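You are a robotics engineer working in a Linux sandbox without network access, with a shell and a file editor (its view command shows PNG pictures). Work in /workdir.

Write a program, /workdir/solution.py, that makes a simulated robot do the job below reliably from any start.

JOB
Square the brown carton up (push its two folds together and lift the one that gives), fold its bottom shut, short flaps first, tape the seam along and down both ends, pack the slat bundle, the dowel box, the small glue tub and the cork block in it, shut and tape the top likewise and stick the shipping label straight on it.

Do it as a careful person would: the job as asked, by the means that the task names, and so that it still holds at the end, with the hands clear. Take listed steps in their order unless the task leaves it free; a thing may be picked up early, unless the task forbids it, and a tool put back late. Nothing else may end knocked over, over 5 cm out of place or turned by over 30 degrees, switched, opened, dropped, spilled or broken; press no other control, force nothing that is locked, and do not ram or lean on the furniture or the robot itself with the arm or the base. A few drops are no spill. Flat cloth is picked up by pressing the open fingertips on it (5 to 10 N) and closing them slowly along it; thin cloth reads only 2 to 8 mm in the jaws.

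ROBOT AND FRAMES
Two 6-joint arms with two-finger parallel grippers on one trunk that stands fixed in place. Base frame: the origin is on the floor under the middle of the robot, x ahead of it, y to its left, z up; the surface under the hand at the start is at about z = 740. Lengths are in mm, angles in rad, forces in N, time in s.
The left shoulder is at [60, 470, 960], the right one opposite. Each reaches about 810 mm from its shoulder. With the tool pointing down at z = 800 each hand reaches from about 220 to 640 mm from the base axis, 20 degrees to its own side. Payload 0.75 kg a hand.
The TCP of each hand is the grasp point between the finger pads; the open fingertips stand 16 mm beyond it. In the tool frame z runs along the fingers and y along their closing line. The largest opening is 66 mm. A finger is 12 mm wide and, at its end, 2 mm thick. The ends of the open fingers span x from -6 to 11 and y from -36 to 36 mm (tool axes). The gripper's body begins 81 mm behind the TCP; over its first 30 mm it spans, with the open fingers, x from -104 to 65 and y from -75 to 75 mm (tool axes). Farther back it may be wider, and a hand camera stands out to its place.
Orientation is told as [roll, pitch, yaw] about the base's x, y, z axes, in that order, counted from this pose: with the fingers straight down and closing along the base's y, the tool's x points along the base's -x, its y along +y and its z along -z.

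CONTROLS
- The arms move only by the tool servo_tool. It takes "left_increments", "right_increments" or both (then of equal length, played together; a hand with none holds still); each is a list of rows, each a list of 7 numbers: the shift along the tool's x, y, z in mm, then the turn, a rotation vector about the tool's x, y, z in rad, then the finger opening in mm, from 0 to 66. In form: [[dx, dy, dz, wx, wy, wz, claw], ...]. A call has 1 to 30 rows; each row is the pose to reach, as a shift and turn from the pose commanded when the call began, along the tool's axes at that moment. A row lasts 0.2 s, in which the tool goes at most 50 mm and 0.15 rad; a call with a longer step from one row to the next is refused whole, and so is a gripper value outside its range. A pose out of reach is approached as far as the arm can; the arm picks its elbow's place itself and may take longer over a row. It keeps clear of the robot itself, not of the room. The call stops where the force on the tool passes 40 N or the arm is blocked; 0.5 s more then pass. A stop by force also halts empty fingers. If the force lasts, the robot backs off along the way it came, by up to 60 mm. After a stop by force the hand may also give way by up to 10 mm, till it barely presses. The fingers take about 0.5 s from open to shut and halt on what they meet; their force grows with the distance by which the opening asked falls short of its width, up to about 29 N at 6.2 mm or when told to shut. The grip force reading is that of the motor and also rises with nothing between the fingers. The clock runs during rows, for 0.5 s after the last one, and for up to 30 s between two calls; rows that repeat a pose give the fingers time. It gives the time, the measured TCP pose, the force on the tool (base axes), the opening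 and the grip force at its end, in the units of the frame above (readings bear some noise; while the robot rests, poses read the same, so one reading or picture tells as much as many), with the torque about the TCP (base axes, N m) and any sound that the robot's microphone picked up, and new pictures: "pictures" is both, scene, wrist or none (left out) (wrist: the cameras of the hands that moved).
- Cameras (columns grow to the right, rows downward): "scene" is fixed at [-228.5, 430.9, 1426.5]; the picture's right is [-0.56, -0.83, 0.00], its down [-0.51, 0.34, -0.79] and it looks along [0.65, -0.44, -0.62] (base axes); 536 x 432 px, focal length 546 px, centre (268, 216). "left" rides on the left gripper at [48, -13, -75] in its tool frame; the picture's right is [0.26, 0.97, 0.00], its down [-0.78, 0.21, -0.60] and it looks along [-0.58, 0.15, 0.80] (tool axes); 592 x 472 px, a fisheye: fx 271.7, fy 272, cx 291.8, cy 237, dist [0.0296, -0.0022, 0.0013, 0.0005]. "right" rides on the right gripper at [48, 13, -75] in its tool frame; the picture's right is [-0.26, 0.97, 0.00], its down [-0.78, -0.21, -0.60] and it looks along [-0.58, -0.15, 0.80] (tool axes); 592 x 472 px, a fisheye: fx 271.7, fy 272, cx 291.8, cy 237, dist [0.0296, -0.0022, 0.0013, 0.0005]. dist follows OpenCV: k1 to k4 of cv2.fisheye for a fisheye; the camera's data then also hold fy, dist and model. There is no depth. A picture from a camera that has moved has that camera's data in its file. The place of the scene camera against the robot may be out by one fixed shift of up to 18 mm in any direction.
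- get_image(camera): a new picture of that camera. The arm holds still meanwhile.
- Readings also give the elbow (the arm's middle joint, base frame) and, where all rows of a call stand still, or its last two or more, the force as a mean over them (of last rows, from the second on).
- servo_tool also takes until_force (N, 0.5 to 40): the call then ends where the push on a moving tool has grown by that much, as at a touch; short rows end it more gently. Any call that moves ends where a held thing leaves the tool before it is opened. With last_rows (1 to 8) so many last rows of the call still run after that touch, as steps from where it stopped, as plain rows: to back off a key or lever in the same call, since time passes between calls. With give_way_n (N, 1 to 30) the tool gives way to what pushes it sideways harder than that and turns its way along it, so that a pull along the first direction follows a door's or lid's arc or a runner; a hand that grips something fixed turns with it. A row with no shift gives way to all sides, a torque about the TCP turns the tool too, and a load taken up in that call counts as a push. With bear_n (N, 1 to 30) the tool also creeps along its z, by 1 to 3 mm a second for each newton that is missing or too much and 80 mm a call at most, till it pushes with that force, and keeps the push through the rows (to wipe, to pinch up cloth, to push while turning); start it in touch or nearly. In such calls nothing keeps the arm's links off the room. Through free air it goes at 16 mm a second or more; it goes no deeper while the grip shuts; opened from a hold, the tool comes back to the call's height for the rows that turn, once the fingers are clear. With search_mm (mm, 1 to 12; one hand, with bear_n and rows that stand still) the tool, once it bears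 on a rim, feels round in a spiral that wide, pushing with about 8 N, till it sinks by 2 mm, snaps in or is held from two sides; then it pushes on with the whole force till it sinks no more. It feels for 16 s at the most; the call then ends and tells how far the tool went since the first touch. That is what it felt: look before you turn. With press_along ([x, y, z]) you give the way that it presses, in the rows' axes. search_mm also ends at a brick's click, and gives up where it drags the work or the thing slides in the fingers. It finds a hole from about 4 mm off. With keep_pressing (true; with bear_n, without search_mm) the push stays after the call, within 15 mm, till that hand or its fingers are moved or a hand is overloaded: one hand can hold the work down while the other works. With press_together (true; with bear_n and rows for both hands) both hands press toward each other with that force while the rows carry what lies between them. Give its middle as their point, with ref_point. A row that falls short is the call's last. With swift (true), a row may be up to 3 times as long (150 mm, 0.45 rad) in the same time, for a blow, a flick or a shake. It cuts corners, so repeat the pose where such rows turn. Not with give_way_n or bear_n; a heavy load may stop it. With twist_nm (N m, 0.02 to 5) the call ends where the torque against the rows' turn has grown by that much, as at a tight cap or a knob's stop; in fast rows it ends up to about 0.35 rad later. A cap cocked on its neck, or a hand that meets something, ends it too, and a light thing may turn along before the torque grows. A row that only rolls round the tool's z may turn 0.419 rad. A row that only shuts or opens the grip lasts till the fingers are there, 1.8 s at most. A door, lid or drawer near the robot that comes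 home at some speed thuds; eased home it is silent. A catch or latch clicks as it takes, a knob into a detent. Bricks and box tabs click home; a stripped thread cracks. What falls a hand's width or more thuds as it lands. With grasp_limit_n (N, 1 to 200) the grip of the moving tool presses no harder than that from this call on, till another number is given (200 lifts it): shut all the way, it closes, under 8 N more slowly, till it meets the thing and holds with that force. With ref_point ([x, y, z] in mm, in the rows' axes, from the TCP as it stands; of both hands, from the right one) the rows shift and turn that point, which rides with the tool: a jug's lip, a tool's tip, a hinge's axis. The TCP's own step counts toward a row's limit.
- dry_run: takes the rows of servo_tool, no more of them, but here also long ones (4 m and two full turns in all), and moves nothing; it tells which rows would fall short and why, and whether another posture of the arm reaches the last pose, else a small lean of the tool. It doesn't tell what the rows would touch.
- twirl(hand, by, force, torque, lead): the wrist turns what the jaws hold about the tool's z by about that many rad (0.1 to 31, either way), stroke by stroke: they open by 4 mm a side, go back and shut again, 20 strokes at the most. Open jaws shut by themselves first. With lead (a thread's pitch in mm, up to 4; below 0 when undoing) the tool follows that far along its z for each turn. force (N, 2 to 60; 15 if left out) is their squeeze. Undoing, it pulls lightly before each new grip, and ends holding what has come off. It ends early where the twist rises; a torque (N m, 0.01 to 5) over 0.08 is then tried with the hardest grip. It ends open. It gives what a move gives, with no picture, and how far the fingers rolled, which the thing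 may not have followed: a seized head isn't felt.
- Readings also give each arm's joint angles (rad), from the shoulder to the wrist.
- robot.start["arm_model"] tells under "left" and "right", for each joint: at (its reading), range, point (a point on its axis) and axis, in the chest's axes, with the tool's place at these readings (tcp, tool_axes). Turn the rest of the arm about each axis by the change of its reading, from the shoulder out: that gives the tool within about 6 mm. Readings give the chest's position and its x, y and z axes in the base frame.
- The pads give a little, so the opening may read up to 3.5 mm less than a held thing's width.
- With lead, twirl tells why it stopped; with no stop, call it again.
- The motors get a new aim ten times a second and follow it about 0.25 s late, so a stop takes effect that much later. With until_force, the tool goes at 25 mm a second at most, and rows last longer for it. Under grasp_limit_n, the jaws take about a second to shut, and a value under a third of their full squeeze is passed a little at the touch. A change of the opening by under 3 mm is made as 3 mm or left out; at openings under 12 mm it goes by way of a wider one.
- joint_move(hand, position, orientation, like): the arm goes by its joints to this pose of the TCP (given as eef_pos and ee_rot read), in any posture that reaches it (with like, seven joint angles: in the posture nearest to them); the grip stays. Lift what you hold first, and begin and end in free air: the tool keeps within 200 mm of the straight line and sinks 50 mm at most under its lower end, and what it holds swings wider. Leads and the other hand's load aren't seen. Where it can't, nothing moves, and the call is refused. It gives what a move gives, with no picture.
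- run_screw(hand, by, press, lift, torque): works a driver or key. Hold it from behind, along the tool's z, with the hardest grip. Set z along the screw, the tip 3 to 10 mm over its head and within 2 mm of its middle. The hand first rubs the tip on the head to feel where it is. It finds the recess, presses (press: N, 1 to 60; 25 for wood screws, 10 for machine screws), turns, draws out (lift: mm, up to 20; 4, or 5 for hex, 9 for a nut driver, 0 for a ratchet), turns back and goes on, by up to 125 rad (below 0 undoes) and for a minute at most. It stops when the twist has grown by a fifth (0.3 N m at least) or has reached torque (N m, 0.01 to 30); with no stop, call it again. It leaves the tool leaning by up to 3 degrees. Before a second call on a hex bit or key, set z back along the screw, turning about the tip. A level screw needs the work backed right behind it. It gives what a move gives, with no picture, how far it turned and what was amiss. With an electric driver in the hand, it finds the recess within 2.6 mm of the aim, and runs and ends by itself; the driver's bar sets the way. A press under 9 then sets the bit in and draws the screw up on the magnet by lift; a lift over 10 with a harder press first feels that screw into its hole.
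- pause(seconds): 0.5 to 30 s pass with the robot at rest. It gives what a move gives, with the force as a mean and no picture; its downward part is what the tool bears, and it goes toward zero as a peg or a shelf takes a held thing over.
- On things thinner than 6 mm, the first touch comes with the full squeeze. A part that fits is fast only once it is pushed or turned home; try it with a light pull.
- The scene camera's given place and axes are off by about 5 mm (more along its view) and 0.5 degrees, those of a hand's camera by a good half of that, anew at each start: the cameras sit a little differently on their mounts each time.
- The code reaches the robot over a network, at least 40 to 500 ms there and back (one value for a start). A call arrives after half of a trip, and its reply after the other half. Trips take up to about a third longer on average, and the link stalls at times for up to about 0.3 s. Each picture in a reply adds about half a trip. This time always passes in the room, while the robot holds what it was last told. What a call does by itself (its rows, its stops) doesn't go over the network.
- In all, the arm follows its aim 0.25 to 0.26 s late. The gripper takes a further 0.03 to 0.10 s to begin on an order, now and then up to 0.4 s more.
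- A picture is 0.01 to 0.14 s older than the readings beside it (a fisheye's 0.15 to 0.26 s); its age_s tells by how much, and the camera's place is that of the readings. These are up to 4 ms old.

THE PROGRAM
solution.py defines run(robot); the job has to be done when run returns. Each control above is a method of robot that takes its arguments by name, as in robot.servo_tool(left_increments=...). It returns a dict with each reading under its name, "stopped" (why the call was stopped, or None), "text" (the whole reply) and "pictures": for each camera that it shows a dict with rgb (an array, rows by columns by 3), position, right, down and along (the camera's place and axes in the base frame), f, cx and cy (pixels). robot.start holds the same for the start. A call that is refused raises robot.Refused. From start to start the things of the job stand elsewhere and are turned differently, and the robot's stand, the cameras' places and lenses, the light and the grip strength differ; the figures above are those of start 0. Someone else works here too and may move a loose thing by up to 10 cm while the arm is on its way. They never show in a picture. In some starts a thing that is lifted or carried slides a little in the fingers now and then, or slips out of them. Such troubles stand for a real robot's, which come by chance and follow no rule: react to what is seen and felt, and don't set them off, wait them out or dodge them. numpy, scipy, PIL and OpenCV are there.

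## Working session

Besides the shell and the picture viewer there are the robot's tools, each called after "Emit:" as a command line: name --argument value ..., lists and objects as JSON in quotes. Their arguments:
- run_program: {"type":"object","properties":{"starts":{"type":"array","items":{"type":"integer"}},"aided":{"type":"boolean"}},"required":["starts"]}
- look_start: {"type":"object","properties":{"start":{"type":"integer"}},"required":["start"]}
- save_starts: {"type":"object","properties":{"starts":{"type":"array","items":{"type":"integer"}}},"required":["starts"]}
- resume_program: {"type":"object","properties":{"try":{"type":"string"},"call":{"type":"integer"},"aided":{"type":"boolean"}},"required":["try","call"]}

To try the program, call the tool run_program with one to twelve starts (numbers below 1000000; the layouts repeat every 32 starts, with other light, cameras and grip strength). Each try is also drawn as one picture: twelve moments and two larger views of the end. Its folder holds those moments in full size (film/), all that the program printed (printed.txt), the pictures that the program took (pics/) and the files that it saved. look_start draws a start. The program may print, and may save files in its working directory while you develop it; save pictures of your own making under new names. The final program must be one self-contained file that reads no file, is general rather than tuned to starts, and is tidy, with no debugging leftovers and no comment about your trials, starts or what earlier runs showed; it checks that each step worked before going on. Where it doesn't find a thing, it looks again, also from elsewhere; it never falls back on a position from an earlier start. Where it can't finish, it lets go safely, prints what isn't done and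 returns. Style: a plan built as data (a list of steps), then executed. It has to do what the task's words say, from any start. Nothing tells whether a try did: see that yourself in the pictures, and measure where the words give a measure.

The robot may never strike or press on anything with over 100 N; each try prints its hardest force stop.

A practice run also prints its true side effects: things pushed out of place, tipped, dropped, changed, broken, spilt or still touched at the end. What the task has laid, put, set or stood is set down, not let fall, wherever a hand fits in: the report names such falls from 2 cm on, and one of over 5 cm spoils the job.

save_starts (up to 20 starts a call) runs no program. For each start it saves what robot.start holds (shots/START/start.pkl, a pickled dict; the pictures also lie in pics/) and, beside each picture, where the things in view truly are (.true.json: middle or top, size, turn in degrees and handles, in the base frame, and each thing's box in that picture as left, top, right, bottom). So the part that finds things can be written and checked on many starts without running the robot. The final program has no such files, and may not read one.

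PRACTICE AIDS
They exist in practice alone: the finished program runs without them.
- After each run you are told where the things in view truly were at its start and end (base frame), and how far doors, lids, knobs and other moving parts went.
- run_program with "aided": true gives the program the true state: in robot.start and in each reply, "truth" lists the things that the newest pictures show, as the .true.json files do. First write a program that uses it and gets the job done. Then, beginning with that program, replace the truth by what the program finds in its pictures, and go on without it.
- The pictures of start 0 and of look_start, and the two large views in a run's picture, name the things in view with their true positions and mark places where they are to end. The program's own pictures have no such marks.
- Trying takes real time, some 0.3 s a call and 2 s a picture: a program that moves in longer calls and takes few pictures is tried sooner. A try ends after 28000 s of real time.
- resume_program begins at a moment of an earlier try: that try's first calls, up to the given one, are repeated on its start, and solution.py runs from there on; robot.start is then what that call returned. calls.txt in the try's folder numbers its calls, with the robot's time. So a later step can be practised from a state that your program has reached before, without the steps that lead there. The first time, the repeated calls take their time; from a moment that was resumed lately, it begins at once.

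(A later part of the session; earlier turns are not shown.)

View /workdir/v/a.png

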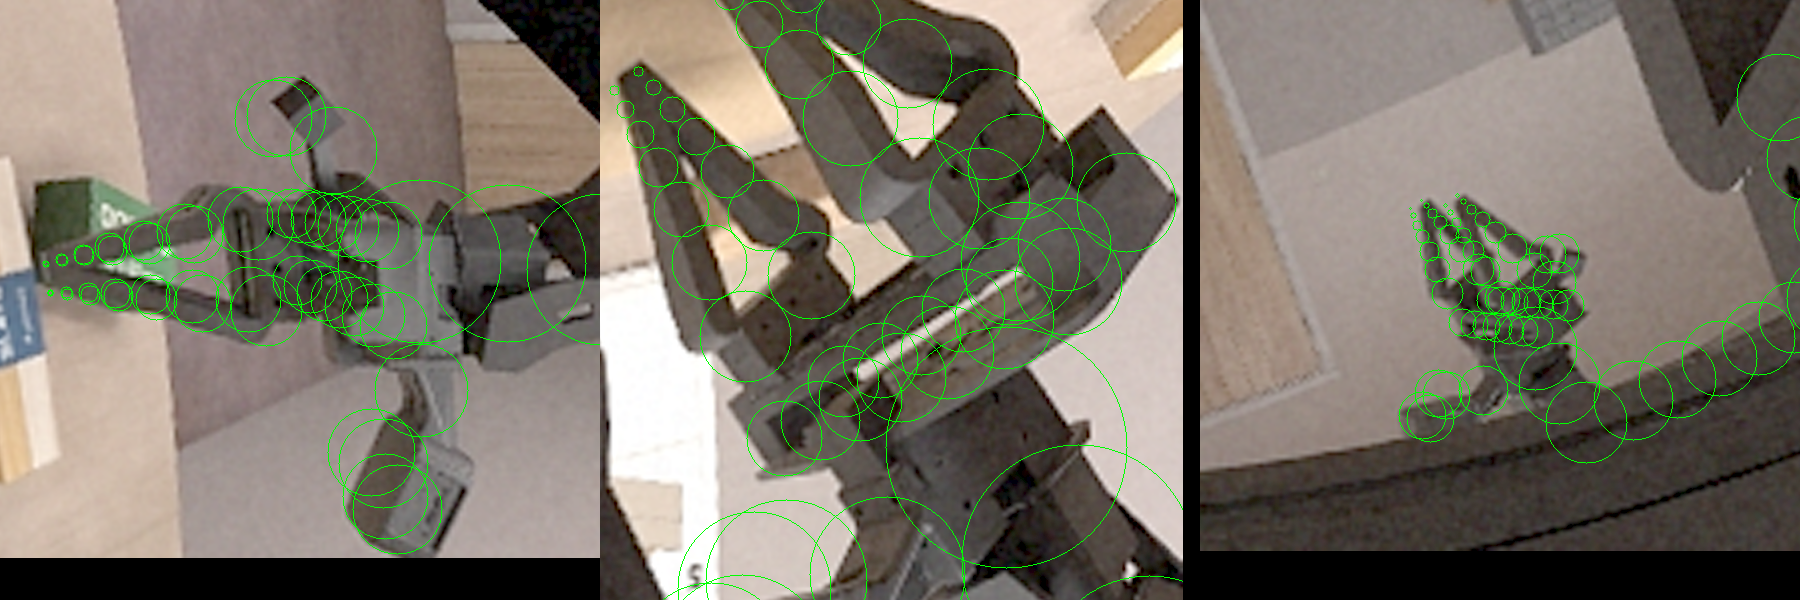

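```bash
cd /workdir && ls -la . src dev runs 2>/dev/null | head -100
```

```text
.:
total 120
drwxr-xr-x 10 agent agent  4096 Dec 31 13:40 .
drwxr-xr-x 22 root  root   4096 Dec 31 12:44 ..
drwxr-xr-x  2 agent agent  4096 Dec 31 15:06 __pycache__
-rw-r--r--  1 agent agent  3004 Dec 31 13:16 cal1.py
-rw-r--r--  1 agent agent  3983 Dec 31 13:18 cal2.py
-rw-r--r--  1 agent agent  2454 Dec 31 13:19 cal3.py
-rw-r--r--  1 agent agent  2960 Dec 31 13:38 cal4.py
-rw-r--r--  1 agent agent  2698 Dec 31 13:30 design.py
drwxr-xr-x  2 agent agent  4096 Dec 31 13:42 dev
-rw-r--r--  1 agent agent  1831 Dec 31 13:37 id1.py
-rwxr-xr-x  1 agent agent   145 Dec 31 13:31 mk.sh
-rw-r--r--  1 agent agent   747 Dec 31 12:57 mont.py
-rw-r--r--  1 agent agent  3867 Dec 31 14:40 o2.py
-rw-r--r--  1 agent agent  1026 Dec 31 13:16 off.py
-rwxr-xr-x  1 agent agent   152 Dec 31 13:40 out.sh
drwxr-xr-x  2 agent agent  4096 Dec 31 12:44 pics
drwxr-xr-x 28 agent agent  4096 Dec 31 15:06 runs
drwxr-xr-x 34 agent agent  4096 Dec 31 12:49 shots
-rw-r--r--  1 agent agent 28020 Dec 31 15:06 solution.py
drwxr-xr-x  2 agent agent  4096 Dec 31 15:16 src
drwxr-xr-x  3 agent agent  4096 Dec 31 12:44 start0
drwxr-xr-x  2 agent agent  4096 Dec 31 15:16 v

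dev:
total 56
drwxr-xr-x  2 agent agent 4096 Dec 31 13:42 .
drwxr-xr-x 10 agent agent 4096 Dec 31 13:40 ..
-rw-r--r--  1 agent agent 5125 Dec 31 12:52 base.py
-rw-r--r--  1 agent agent 5217 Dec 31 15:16 devtools.py
-rw-r--r--  1 agent agent 1237 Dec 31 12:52 e1.py
-rw-r--r--  1 agent agent  661 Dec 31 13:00 e2.py
-rw-r--r--  1 agent agent 1952 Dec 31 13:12 e3.py
-rw-r--r--  1 agent agent 4245 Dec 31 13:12 kin.py
-rw-r--r--  1 agent agent 1999 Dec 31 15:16 x0.py
-rw-r--r--  1 agent agent 3055 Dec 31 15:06 x1.py
-rw-r--r--  1 agent agent  806 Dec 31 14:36 x2.py

runs:
total 112
drwxr-xr-x 28 agent agent 4096 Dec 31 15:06 .
drwxr-xr-x 10 agent agent 4096 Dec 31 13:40 ..
drwxr-xr-x  4 agent agent 4096 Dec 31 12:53 003_start15
drwxr-xr-x  4 agent agent 4096 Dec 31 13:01 004_start15
drwxr-xr-x  4 agent agent 4096 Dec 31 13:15 005_start15
drwxr-xr-x  4 agent agent 4096 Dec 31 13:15 005_start24
drwxr-xr-x  4 agent agent 4096 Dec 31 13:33 006_start15
drwxr-xr-x  4 agent agent 4096 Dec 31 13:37 007_start15
drwxr-xr-x  4 agent agent 4096 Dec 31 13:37 007_start7
drwxr-xr-x  4 agent agent 4096 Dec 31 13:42 008_start15
drwxr-xr-x  4 agent agent 4096 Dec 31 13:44 009_start15
drwxr-xr-x  4 agent agent 4096 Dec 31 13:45 010_start15
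drwxr-xr-x  3 agent agent 4096 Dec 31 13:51 011_start15
drwxr-xr-x  4 agent agent 4096 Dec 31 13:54 012_start15
drwxr-xr-x  4 agent agent 4096 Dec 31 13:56 013_start15
drwxr-xr-x  4 agent agent 4096 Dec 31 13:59 014_start15
drwxr-xr-x  4 agent agent 4096 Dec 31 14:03 015_start15
drwxr-xr-x  4 agent agent 4096 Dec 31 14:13 016_start15
drwxr-xr-x  4 agent agent 4096 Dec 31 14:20 017_start15
drwxr-xr-x  4 agent agent 4096 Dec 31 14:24 018_start15
drwxr-xr-x  4 agent agent 4096 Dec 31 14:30 019_start15
drwxr-xr-x  4 agent agent 4096 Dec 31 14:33 020_start15
drwxr-xr-x  4 agent agent 4096 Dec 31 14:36 021_start15
drwxr-xr-x  4 agent agent 4096 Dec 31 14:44 022_start15
drwxr-xr-x  4 agent agent 4096 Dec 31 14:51 023_start15
drwxr-xr-x  4 agent agent 4096 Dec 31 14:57 024_start15
drwxr-xr-x  4 agent agent 4096 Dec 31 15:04 025_start15
drwxr-xr-x  4 agent agent 4096 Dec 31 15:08 026_start15

src:
total 44
drwxr-xr-x  2 agent agent  4096 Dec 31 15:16 .
drwxr-xr-x 10 agent agent  4096 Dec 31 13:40 ..
-rw-r--r--  1 agent agent  2292 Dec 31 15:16 a_geom.py
-rw-r--r--  1 agent agent 11585 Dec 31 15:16 b_robot.py
-rw-r--r--  1 agent agent  5309 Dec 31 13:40 c_view.py
-rw-r--r--  1 agent agent  6185 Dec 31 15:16 d_plan.py
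-rw-r--r--  1 agent agent  1686 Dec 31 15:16 e_things.py
```

```bash
cd /workdir && cat src/a_geom.py src/b_robot.py
```

```text
"""Squares up, tapes, packs, shuts and labels a carton with two arms.

Lengths are in mm and all poses are 4 x 4 matrices in the robot's base frame.
"""
import itertools

import cv2
import numpy as np
from scipy.optimize import least_squares

X, Y, Z = np.eye(3)
DOWN = np.diag([-1.0, 1.0, -1.0])


class Failure(Exception):
    """A step cannot be completed."""


# ---------------------------------------------------------------- geometry

def vec(*a):
    return np.array(a, float)


def norm(v):
    return np.linalg.norm(v, axis=-1)


def unit(v):
    v = np.asarray(v, float)
    return v / np.maximum(norm(v), 1e-12)[..., None]


def wrap(a, period=2 * np.pi):
    return (a + period / 2) % period - period / 2


def cosd(a):
    return np.cos(np.radians(a))


def sind(a):
    return np.sin(np.radians(a))


def from_rotvec(w):
    return cv2.Rodrigues(np.asarray(w, float))[0]


def rotvec(R):
    return cv2.Rodrigues(np.ascontiguousarray(R[:3, :3]))[0].ravel()


def rot(axis, degrees):
    return from_rotvec(unit(axis) * np.radians(degrees))


def pose(p=(0, 0, 0), R=np.eye(3)):
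    T = np.eye(4)
    T[:3, :3], T[:3, 3] = R, p
    return T


def shift(*p):
    return pose(np.hstack(p))


def turn(axis, degrees, about=(0, 0, 0)):
    R = rot(axis, degrees)
    return pose(about - R @ about, R)


def nudge(x):
    """A small motion: three shifts in mm and three turns in degrees."""
    return pose(x[:3], from_rotvec(np.radians(x[3:6])))


def inv(T):
    return pose(-T[:3, :3].T @ T[:3, 3], T[:3, :3].T)


def apply(T, P):
    return np.asarray(P, float) @ T[:3, :3].T + T[:3, 3]


def blend(A, B, t):
    w = rotvec(A[:3, :3].T @ B[:3, :3])
    return pose(A[:3, 3] + t * (B[:3, 3] - A[:3, 3]), A[:3, :3] @ from_rotvec(w * t))


def gap(A, B):
    """Distance and angle (degrees) between two poses."""
    return norm(A[:3, 3] - B[:3, 3]), np.degrees(norm(rotvec(inv(A) @ B)))


def axes(z, x=None, y=None):
    """The rotation with this z axis whose x (or y) axis is nearest to the one given."""
    z = unit(z)
    y = unit(np.cross(z, x)) if y is None else unit(np.cross(z, np.cross(y, z)))
    return np.c_[np.cross(y, z), y, z]


def heading(v):
    return np.degrees(np.arctan2(v[1], v[0]))


def planar(x, y, yaw, z=0.0):
    return pose((x, y, z), rot(Z, yaw))


# ---------------------------------------------------------------- robot

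TIP = 16.0


def tip_at(p, R):
    """The tool pose that puts the fingertips' midpoint at p."""
    return pose(p, R) @ shift(0, 0, -TIP)


class Arm:
    """Kinematics, calibration and the commanded and measured state of one arm."""

    JOINTS = [0, 1, 3, 4, 5, 6]
    SAG = vec(0.7, 0.15, 0.165, 0.7, 0.45, 3.0)  # degrees per N m
    FRICTION = vec(0.29, 0.15, 0.34, 0.11, 0.03, 0.22)  # degrees
    LOAD_FRICTION = vec(0, 0.075, 0.035, 0, 0.15, 0)  # degrees per N m

    def __init__(self, name, start):
        self.name, self.side = name, 1 if name == "left" else -1
        model = start["arm_model"][name]
        at, points, dirs, self.limits = (np.array(model[k], float)[self.JOINTS]
                                         for k in ("at", "point", "axis", "range"))
        self.shoulder = points[1] + np.round(start["chest position"])
        upper = points[2] - points[1]
        self.upper, self.fore = norm(upper), norm(points[4] - points[2])
        self.hand = norm(model["tcp"] - points[4])
        self.crank = np.arctan2(upper @ np.cross(dirs[1], Z), upper[2]) - at[1]
        s = np.sign(dirs[0, 2])
        self.signs = vec(s, 1, 1, s, 1, s)
        self.offset = np.zeros(6)
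        self.trim = np.zeros(6)
        self.read(start)
        self.mount = inv(self.reading) @ camera_pose(start["pictures"][name])
        self.mount_error = np.eye(4)
        self.load, self.cargo = (0.0, vec(0, 0, 0)), np.zeros((0, 4))
        self.opening = float(np.clip(self.width, 0, 66))
        self.resync()

    def read(self, reply):
        get = lambda key: np.array(reply[f"{self.name}_{key}"], float)
        roll, pitch, yaw = np.degrees(get("ee_rot"))
        self.reading = pose(get("eef_pos"), rot(Z, yaw) @ rot(Y, pitch) @ rot(X, roll) @ DOWN)
        self.joints = get("joint angles")[self.JOINTS]
        self.force, self.torque = get("contact_force"), get("ft_torque")
        self.width, self.squeeze = float(get("width")), float(get("gripper_force"))

    def resync(self):
        """Takes the place where the arm is as the place where it is meant to be."""
        self.q, self.aim = self.joints + self.offset, self.now
        self.trim, self.drag, self.sent = np.zeros(6), np.zeros(6), self.q
        self.command, self.synced = self.reading, False
        self.push, self.pushing = np.zeros(3), np.zeros(3)

    def motor_pose(self, q):
        """The pose to ask for so that, sagging and dragging, the joints come to q."""
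        T, points, dirs = self.chain(q)
        masses = ((1, 0.8, 0.3 * points[1] + 0.7 * points[2]), (2, 0.73, 0.37 * points[2] + 0.63 * points[4]),
                  (5, 0.7, apply(T, (-10, 0, -110))), (5, self.load[0], apply(T, self.load[1])))
        weight = np.zeros(6)
        for last, kg, centre in masses:
            lever = (centre - points)[:last + 1]
            weight[:last + 1] += 0.00981 * kg * (lever[:, 0] * dirs[:last + 1, 1] - lever[:, 1] * dirs[:last + 1, 0])
        change = self.push - self.pushing
        self.pushing = self.pushing + change * min(1, 3 / max(norm(change), 1e-9))
        weight -= 0.001 * (np.cross(apply(T, Z * TIP) - points, self.pushing) * dirs).sum(1)
        q = q + self.trim
        self.drag, self.sent = np.clip(self.drag + (q - self.sent) / 0.001, -1, 1), q
        friction = (self.FRICTION + self.LOAD_FRICTION * abs(weight)) * self.drag
        return self.fk(q - self.offset + np.radians(friction - self.SAG * weight))

    def corrected(self, reading, joints, offset):
        return self.fk(joints + offset) @ inv(self.fk(joints)) @ reading

    @property
    def now(self):
        return self.corrected(self.reading, self.joints, self.offset)

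    def chain(self, q):
        """The tool pose, a point on each joint's axis and these axes."""
        R, p, points, dirs = np.eye(3), self.shoulder, [], []
        links = (0 * Z, self.upper * vec(np.sin(self.crank), 0, np.cos(self.crank)),
                 0 * Z, self.fore * Z, 0 * Z, self.hand * Z)
        for angle, sign, about_z, link in zip(q * self.signs, self.signs, (1, 0, 0, 1, 0, 1), links):
            c, s = np.cos(angle), np.sin(angle)
            points.append(p)
            dirs.append(R[:, 1 + about_z] * sign)
            R = R @ (((c, -s, 0), (s, c, 0), (0, 0, 1)) if about_z else ((c, 0, s), (0, 1, 0), (-s, 0, c)))
            p = p + R @ link
        return pose(p, R), np.array(points), np.array(dirs)

    def fk(self, q):
        return self.chain(q)[0]

    def jacobian(self, q):
        T, points, dirs = self.chain(q)
        return T, np.r_[np.cross(dirs, T[:3, 3] - points).T, dirs.T]

    def slack(self, q):
        """How far (rad) the nearest joint is from its limit."""
        return min((q - self.offset - self.limits[:, 0]).min(), (self.limits[:, 1] - q + self.offset).min())

    def postures(self, T):
        """All joint angles within the limits that reach this pose."""
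        w = T[:3, 3] - T[:3, 2] * self.hand - self.shoulder
        c = (w @ w - self.upper ** 2 - self.fore ** 2) / (2 * self.upper * self.fore)
        if abs(c) > 1:
            return []
        bend, waist = np.arccos(c), np.arctan2(w[1], w[0])
        lean = np.arctan2(np.hypot(w[0], w[1]), w[2]) - np.arctan2(self.fore * np.sin(bend), self.upper + self.fore * c)
        M = (from_rotvec(Z * waist) @ from_rotvec(Y * (lean + bend))).T @ T[:3, :3]
        a, b, d = np.arctan2(M[1, 2], M[0, 2]), np.arccos(np.clip(M[2, 2], -1, 1)), np.arctan2(M[2, 1], -M[2, 0])
        found = [vec(waist, lean - self.crank, bend + self.crank, *wrist) * self.signs
                 for wrist in ((a, b, d), (wrap(a + np.pi), -b, wrap(d + np.pi)))]
        return [q for q in found if self.slack(q) > 0]

    def follow(self, T, q):
        """The joint angles for a pose close to that of q."""
        weights = vec(1, 1, 1, 200, 200, 200)
        for _ in range(30):
            at, J = self.jacobian(q)
            miss = np.r_[T[:3, 3] - at[:3, 3], rotvec(T[:3, :3] @ at[:3, :3].T)] * weights
            if norm(miss) < 0.2:
                break
            J = J * weights[:, None]
            q = q + np.linalg.solve(J.T @ J + 30 * np.eye(6), J.T @ miss)
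        if norm(miss) > 3 or self.slack(q) < 0:
            raise Failure(f"the {self.name} hand cannot reach {T[:3, 3].round()} {q.round(2)}")
        return q


class Robot:
    """Moves both arms to true poses and takes pictures whose cameras are placed truly."""

    def __init__(self, link):
        self.link = link
        self.left, self.right = Arm("left", link.start), Arm("right", link.start)
        self.arms = (self.left, self.right)
        self.scene_pose = camera_pose(link.start["pictures"]["scene"])

    def other(self, arm):
        return self.right if arm is self.left else self.left

    def call(self, control, **arguments):
        reply = getattr(self.link, control)(**arguments)
        if "left_eef_pos" in reply:
            for arm in self.arms:
                arm.read(reply)
        return reply

    def look(self, arm=None):
        name = arm.name if arm else "scene"
        picture = self.call("get_image", camera=name)["pictures"][name]
        if arm is None:
            return View(picture, self.scene_pose)
        return View(picture, arm.corrected(camera_pose(picture), arm.joints, arm.offset) @ arm.mount_error, arm)

    def jump(self, arm, q):
        """Moves through free air by an absolute order, after which the commanded pose is known exactly."""
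        arm.trim = np.zeros(6)
        T = arm.motor_pose(q)
        R = T[:3, :3] @ DOWN
        angles = vec(np.arctan2(R[2, 1], R[2, 2]), -np.arcsin(R[2, 0]), np.arctan2(R[1, 0], R[0, 0]))
        self.call("joint_move", hand=arm.name, position=T[:3, 3].tolist(), orientation=angles.tolist(),
                  like=np.insert(q, 2, 0).tolist())
        arm.command, arm.q, arm.aim, arm.synced = T, q, arm.fk(q), True

    def play(self, tracks, **options):
        """Runs rows of (joint angles, opening) for one or both arms; tells why it stopped, if it did."""
        count = max(len(rows) for rows in tracks.values())
        for first in range(0, count, 30):
            arguments, ends = dict(options), {}
            for arm, rows in tracks.items():
                rows = (rows + rows[-1:] * (count - len(rows)))[first:first + 30]
                commands = [arm.motor_pose(q) for q, _ in rows]
                steps = [inv(arm.command) @ T for T in commands]
                arguments[arm.name + "_increments"] = [[*S[:3, 3].tolist(), *rotvec(S).tolist(), float(row[1])]
                                                       for S, row in zip(steps, rows)]
                ends[arm] = (commands[-1], *rows[-1])
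            reply = self.call("servo_tool", **arguments)
            stopped = reply["stopped"] or ("out of reach" if "out of reach" in reply["text"] else None)
            for arm, (arm.command, arm.q, arm.opening) in ends.items():
                arm.aim = arm.fk(arm.q)
                if stopped:
                    arm.resync()
            if stopped:
                return stopped
        return None

    def move(self, paths, step=30.0, hold=0, **options):
        """Moves along straight lines through waypoints: poses, openings or pairs of both."""
        tracks = {arm: [] for arm in paths}
        state = {arm: (arm.aim, arm.q, arm.opening) for arm in paths}
        for waypoints in zip(*paths.values()):
            goals = {}
            for arm, w in zip(paths, waypoints):
                T, _, opening = state[arm]
                goals[arm] = w if isinstance(w, tuple) else (w, opening) if np.ndim(w) else (T, w)
            gaps = np.array([gap(state[arm][0], goals[arm][0]) for arm in paths])
            n = max(1, int(np.ceil((gaps / (step, min(6.0, step / 2))).max() - 0.05)))
            for arm, (goal, opening) in goals.items():
                T, q, _ = state[arm]
                for i in range(1, n + 1):
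                    q = arm.follow(blend(T, goal, i / n), q)
                    tracks[arm].append((q, opening))
                state[arm] = (goal, q, opening)
        return self.play({arm: rows + rows[-1:] * hold for arm, rows in tracks.items()}, **options)

    def go(self, arm, *waypoints, **options):
        return self.move({arm: waypoints}, **options)

    def swing(self, routes, hold=0, step=34.0):
        """Moves by the joints through lists of joint angles."""
        tracks = {}
        for arm, route in routes.items():
            rows, q = [], arm.q
            for goal in route:
                samples = [arm.fk(q + (goal - q) * t) for t in np.linspace(0, 1, 11)]
                worst = np.max([gap(a, b) for a, b in zip(samples, samples[1:])], axis=0) * 10
                n = int(max(worst[0] / step, worst[1] / 6.0, abs(goal - q).max() / 0.14)) + 1
                rows += [(q + (goal - q) * i / n, arm.opening) for i in range(1, n + 1)]
                q = goal
            tracks[arm] = rows + rows[-1:] * hold
        return self.play(tracks)

    def settle(self, *arms, within=1.5):
        """Trims the commands until the soft joints hold the tools where they are meant to be."""
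        for _ in range(4):
            off = [arm for arm in arms if max(gap(arm.now, arm.aim) / vec(1, 0.7)) > within]
            if not off:
                break
            for arm in off:
                miss = arm.q - arm.follow(arm.now, arm.q)
                arm.trim = np.clip(arm.trim + miss, -0.06, 0.06)
            self.play({arm: [(arm.q, arm.opening)] * 2 for arm in off})
```

```bash
cd /workdir && cat src/d_plan.py src/e_things.py dev/x0.py dev/x1.py
```

```text
# ---------------------------------------------------------------- planning

HOME = vec(0.15, -0.26, 2.0, 0, 1.2, 0.14)
TABLE = 740.0
PLATFORM = (shift(0, 0, 735), vec(370, 1400, 200))
TABLE_TOP = (shift(700, 0, TABLE - 50), vec(1050, 2400, 100))


class Solids:
    """A set of boxes, each given as the pose of its middle and its size."""

    def __init__(self, boxes):
        boxes = [PLATFORM, TABLE_TOP, *boxes]
        self.T = np.array([inv(T) for T, _ in boxes])
        self.half = np.array([size for _, size in boxes])[:, None] / 2

    def distance(self, balls):
        out = abs(balls[:, :3] @ self.T[:, :3, :3].transpose(0, 2, 1) + self.T[:, None, :3, 3]) - self.half
        return (norm(np.maximum(out, 0)) + np.minimum(out.max(2), 0) - balls[:, 3]).min()


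def ball_distance(a, b):
    return (norm(a[:, None, :3] - b[:, :3]) - a[:, None, 3] - b[:, 3]).min()


HAND_BALLS = np.array([(x, y, -93, 12) for x in (-14, 14) for y in (-64, -42, -20, 0, 20, 42, 64)]
                      + [(x, y, z, 19) for x, z in ((-74, -106), (-92, -112)) for y in (-8, 8)]
                      + [(-48, 0, -124, 20), (52, 10, -78, 16), (52, -10, -78, 16), (40, 0, -96, 18)]
                      + [(0, 0, z, 34) for z in (-125, -160, -200)], float)
FINGER_BALLS = np.array([(x * (5 + 0.13 * d), y * (1 + 0.185 * d), TIP - d, 1 + 0.185 * min(d, 70))
                         for d in (3, 9, 17, 27, 40, 56, 78) for x in (-1, 1) for y in (-1, 1)])


def arm_balls(arm, q, opening):
    """Balls that fill the arm: first those of the fingers, then those of all the rest."""
    T, points, _ = arm.chain(q)
    balls = np.r_[FINGER_BALLS + np.outer(np.sign(FINGER_BALLS[:, 1]), (0, opening / 2, 0, 0)), HAND_BALLS]
    balls[:, :3] = apply(T, balls[:, :3])
    links = np.r_[np.linspace(points[4], points[2], 8)[1:], np.linspace(points[2], points[1], 6)[1:4]]
    return np.r_[balls, np.c_[links, [34] * 5 + [42] * 5]]


def ease(arm, q):
    """How far a posture is from joint limits and singularities, on the scale of a clearance in mm."""
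    return min(120 * arm.slack(q) - 4, 60 * abs(q[4]) - 8, 50 * q[2] - 8)


def rate(arm, path, opening, scenes):
    """The best margin with which the arm can follow these poses, and its postures on the way."""
    tracks = [[q] for q in arm.postures(path[0])]
    for T in path[1:]:
        postures = arm.postures(T) if tracks else []
        tracks = [qs + [q] for qs in tracks for q in postures if q[4] * qs[-1][4] > 0 and abs(q - qs[-1]).max() < 1.5]
    best = (-np.inf, None)
    for qs in tracks:
        margins = [(ease(arm, q), scene.distance(arm_balls(arm, q, opening)[len(FINGER_BALLS):]))
                   for q, scene in zip(qs, scenes)]
        best = max(best, (np.min(margins) + 0.02 * np.min(margins, 0).sum(), qs), key=lambda b: b[0])
    return best


def choose(options, scenes, enough=20.0):
    """Picks a path for each arm from {arm: (opening, paths)}; earlier paths win if their margin is enough.

    Gives the margin and {arm: (number of the path, postures)}.
    """
    ranked = []
    for arm, (opening, paths) in options.items():
        rated = [(*rate(arm, path, opening, scenes), i) for i, path in enumerate(paths)]
        rated = [(min(m, enough) - 2 * i / len(paths), i, qs) for m, qs, i in rated if qs]
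        ranked.append([(m, i, qs, [arm_balls(arm, q, opening) for q in qs])
                       for m, i, qs in sorted(rated, key=lambda r: -r[0])[:40 if len(options) > 1 else 1]])
    best = (-np.inf, None)
    for combination in sorted(itertools.product(*ranked), key=lambda c: sorted(-r[0] for r in c)[::-1]):
        margin = min(r[0] for r in combination)
        if margin <= best[0]:
            break
        if len(combination) > 1:
            margin = min(margin, min(map(ball_distance, combination[0][3], combination[1][3])) - 8)
        if margin > best[0]:
            best = (margin, {arm: r[1:3] for arm, r in zip(options, combination)})
    return best


def route(robot, arm, goal, scene):
    """Postures by way of which the arm and its cargo get to the goal without touching anything."""
    other = robot.other(arm)
    others = np.r_[arm_balls(other, other.q, other.width), cargo_balls(other, other.q)]

    def clearance(q):
        balls = np.r_[arm_balls(arm, q, arm.width), cargo_balls(arm, q)]
        return min(scene.distance(balls), ball_distance(balls, others) - 8)

    ends = [(q, clearance(q) - 1) for q in (arm.q, goal)]

    def free(a, b):
        steps = np.linspace(a, b, int(abs(b - a).max() / 0.04) + 2)
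        return all(clearance(q) > min(20, *(c + 15 * abs(q - end).max() for end, c in ends))
                   for q in (*steps[3::6], *steps))

    def length(via):
        return abs(np.diff([arm.q, *via, goal], axis=0) * (2, 2, 2, 1, 1, 0.5)).max(1).sum()

    if free(arm.q, goal):
        return [goal]
    dice = np.random.default_rng(0)
    detours = [[np.clip(arm.q + (goal - arm.q) * t + size * dice.normal((0, -0.3, -0.1, 0, 0, 0), 0.3),
                        arm.limits[:, 0] + 0.2, arm.limits[:, 1] - 0.2) for t in ts]
               for size in dice.uniform(0.2, 1.8, 250) for ts in ([dice.uniform(size=6)], [0, 1])]
    for via in sorted(detours, key=length):
        if all(map(free, [arm.q, *via], [*via, goal])):
            return [*via, goal]
    return None


def cargo_balls(arm, q):
    return np.c_[apply(arm.fk(q), arm.cargo[:, :3]), arm.cargo[:, 3]]


def travel(robot, arm, goal, scene):
    """Takes the arm through free air to a posture; wrist flips are left to the joint control."""
    legs = route(robot, arm, goal, scene)
    if legs is None:
        raise Failure(f"the {arm.name} arm finds no free way")
    for q in legs:
        if not arm.synced:
            robot.jump(arm, arm.q)
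        steps = np.linspace(arm.q, q, 40)
        straight = np.flatnonzero(abs(steps[:, 4]) < 0.3)
        stopped = None
        if len(straight):
            stopped = straight[0] and robot.swing({arm: [steps[straight[0]]]})
            if not stopped:
                robot.jump(arm, steps[straight[-1]])
        if stopped or robot.swing({arm: [q]}):
            raise Failure(f"the {arm.name} arm was stopped on its way")


# ---------------------------------------------------------------- things

LENGTH, WIDTH, HEIGHT, FLAP, BOARD = 220.0, 150.0, 91.0, 75.0, 3.5


class Carton:
    """The carton's middle (x along its length, z toward the end being worked on) and the angles of its creases."""

    def __init__(self, T, corner=2.0, flaps=np.zeros(8)):
        self.T, self.corner, self.flaps = T, corner, np.array(flaps, float)

    def changed(self, **state):
        return Carton(**{**vars(self), **state})

    def folded(self, short, long):
        return self.changed(flaps=np.r_[long, short, long, short, self.flaps[4:]])

    def walls(self):
        """For each wall the middle of its inner face, with y pointing outward, and its length."""
        along, across = LENGTH / 2 * X, WIDTH / 2 * vec(-cosd(self.corner), sind(self.corner), 0)
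        corners = [along + across, along - across, -along - across, -along + across]
        return [(self.T @ pose((a + b) / 2, axes(Z, x=b - a)), norm(b - a))
                for a, b in zip(np.roll(corners, 1, 0), corners)]

    def boxes(self):
        """The four walls, the four upper flaps and the four lower flaps."""
        walls, flaps = [], ([], [])
        for i, (T, length) in enumerate(self.walls()):
            middle, height = T @ shift(0, BOARD / 2, 0), HEIGHT - 2 * BOARD * (i % 2)
            walls.append((middle, vec(length, BOARD, height)))
            for end, up in enumerate((1, -1)):
                hinge = middle @ pose(Z * up * height / 2, rot(X, up * self.flaps[4 * end + i]))
                flaps[end].append((hinge @ shift(0, 0, up * FLAP / 2), vec(length - 6, BOARD, FLAP)))
        return walls + flaps[0] + flaps[1]
class Job:
    def __init__(s, link): s.bot = Robot(link)
SURVEY = [[0.77, -0.03, 1.59, -0.14, 0.86, 0.88], [1.37, -0.2, 2.03, -1.02, 1.28, -1.73], [-0.17, 0.7, 0.85, 0.93, 1.87, -1.22], [-0.09, 0.35, 1.66, 1.17, 1.0, -1.04],
          [-0.44, -0.2, 2.4, 1.33, 1.08, -1.23], [-0.15, 0.55, 1.68, 1.53, 1.42, 1.19], [0.7, 0.15, 1.98, 1.29, -0.57, 2.6], [0.45, 0.1, 2.22, -1.01, -0.53, 2.23]]
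def cal(j):
    b = j.bot; views = []
    for a in b.arms: b.jump(a, HOME)
    views.append(b.look())
    for q in SURVEY:
        b.swing({a: [vec(*q)] for a in b.arms}, hold=3); st('v', *b.arms)
        views += [b.look(a) for a in b.arms]
    b.swing({a: [HOME] for a in b.arms}, hold=2); st('home', *b.arms)
    t = time.process_time(); calibrate(b, views); print('cpu', time.process_time() - t)

BIAS = vec(0, -5, 2)
def true_pose(name):
    t = TRUTH[name]; return pose(t['centre'] + BIAS, rot(Z, t['yaw']))
ITEMS = ['slat bundle', 'dowel box', 'small glue tub', 'cork block']
def things(*skip):
    out = [(true_pose(n), vec(*TRUTH[n]['size'])) for n in ITEMS + ['red tape gun'] if n not in skip]
    return out + [(true_pose('shipping label') @ shift(0, 14, -37), vec(120, 146, 76)), (pose((797, 0, 873), rot(Y, 30)), vec(10, 420, 300))]
def lying():
    a = TRUTH[max((n for n in TRUTH if n.endswith(('left wall', 'right wall'))), key=lambda n: TRUTH[n]['seen'])]['now']
    return Carton(true_pose('brown carton') @ pose((75 * cosd(a), 0, 1.5 + 75 * sind(a)), axes(Y, y=Z)), a)
def approach(b, options, scenes, now):
    m, picks = choose(options, scenes); print('  pick', round(m, 1), picks and {a.name: (p[0], p[1][0]) for a, p in picks.items()})
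    if m < 0: raise Failure('no way')
    for a, (i, qs) in picks.items():
        if a.opening != options[a][0]: b.go(a, float(options[a][0]))
        travel(b, a, qs[0], now)
    return [p[0] for p in picks.values()]
def leaning(tilts, azs, rolls):
    return [rot(Z, az) @ rot(Y, t) @ rot(Z, r) @ DOWN for t in tilts for az in azs for r in rolls]
RR = lambda t: axes(vec(0, sind(t), -cosd(t)), x=-X)
def wall(): return TRUTH['brown carton left wall']['now'], TRUTH['brown carton back wall']['now']
def square(j):
    b = j.bot; L, R = b.arms
    RL = RR(-35)
    pad = lambda y, z, t=15: tip_at(vec(433, y, z), RR(t)) @ shift(0, 33, 0)
    b.move({L: [(tip_at(vec(433, 215, 850), RL), 0), tip_at(vec(433, 200, 755), RL)], R: [(pad(-205, 880), 66), pad(-200, 760)]}, hold=2)
    b.move({L: [tip_at(vec(433, 192, 741), RL)], R: [pad(-200, 740)]}, step=4, hold=3)
    print('table', apply(L.now, Z * TIP), apply(R.now, (0, -33, TIP)))
    for z in (748, 750, 752, 754):
        b.go(R, pad(-198, z), step=6, hold=1); b.go(R, pad(-176, z), step=6, hold=1)
        print(z, 'contact', apply(R.now, (0, -33, TIP)))
        L.push, R.push = -22 * Y, 22 * Y
        b.move({R: [R.aim], L: [L.aim]}, hold=8)
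        if b.go(R, pad(-176, z + 20), step=4, hold=3): break
        st(z, L, R); b.look(R); tr(wall())
        if wall()[1] < 176: return
        L.push, R.push = 0 * Y, 0 * Y
        b.move({R: [pad(-176, z)], L: [L.aim]}, step=4, hold=4)
    raise Failure('no')
def more(j):
    b = j.bot; L, R = b.arms
    P = lambda a, r=150: tip_at(vec(438, -32 - r * cosd(a), 746 + r * sind(a)), RR(15 + a / 4)) @ shift(0, 33, 0)
    L.push, R.push = -6 * Y, 6 * Y
    b.move({R: [P(20), P(30), P(45)], L: [L.aim] * 3}, step=6)
    L.push, R.push = -3 * Y, 3 * Y - 7 * Z
    b.move({R: [P(60), P(70), P(82)], L: [L.aim] * 3}, step=8, hold=2)
    L.push = 0 * Y; b.go(L, L.aim, shift(0, 15, 10) @ L.aim, shift(0, 150, 130) @ L.aim, step=15)
    R.push = -7 * Z
    b.go(R, *map(P, (90, 100, 110, 120)), step=8, hold=2); st(120, R)
    for w in (2, 5, 10, 20): b.call('pause', seconds=w); st(w, R)
    b.look(L); tr(wall())
    b.go(R, *map(P, (110, 100, 90)), step=8, hold=2); st(90, R)
    R.push = 0 * Z
    b.go(R, R.aim, hold=3); st(90, R); b.look(L); tr(wall())
    b.go(R, P(90, 156), step=2); st(90, R); b.look(L); tr(wall())
    b.go(R, P(90, 220), step=8); b.look(R); tr(wall())
def over(j):
    b = j.bot; L, R = b.arms
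    RL = axes(vec(sind(35), 0, -cosd(35)), y=Y)
    b.go(L, (tip_at(vec(290, 280, 950), RL), 50), tip_at(vec(290, 130, 950), RL), tip_at(vec(300, 130, 770), RL), tip_at(vec(332, 130, 765), RL))
    L.push = -10 * Z; b.go(L, tip_at(vec(332, 130, 748), RL), step=4, hold=2); st('pin', L)
    RT = lambda t: axes(vec(0, sind(t), -cosd(t)), y=-X)
    P = lambda a, r=140: tip_at(vec(442, -32 - r * cosd(a) - 6 * sind(a), 746 + r * sind(a) - 6 * cosd(a)), RT(np.interp(a, (50, 150), (65, 45))))
    b.go(R, shift(0, -60, 100) @ P(45), P(45))
    a0 = 45
    for top, wait in ((120, 0.5), (120, 0.5), (120, 10), (120, 30), (135, 0.5), (150, 0.5), (150, 10)):
        b.go(R, *map(P, np.arange(a0, top + 1, 5)), step=14, hold=1); b.call('pause', seconds=wait); b.look(L); w = wall()[0]
        a0 = 50 if top < 130 else 65
        b.go(R, *map(P, np.arange(top, a0 - 1, -5)), step=14, hold=1); b.look(L); tr((w, wait, wall()[0]))
def run(link): run_steps(link, Job, 'cal square more over')
```

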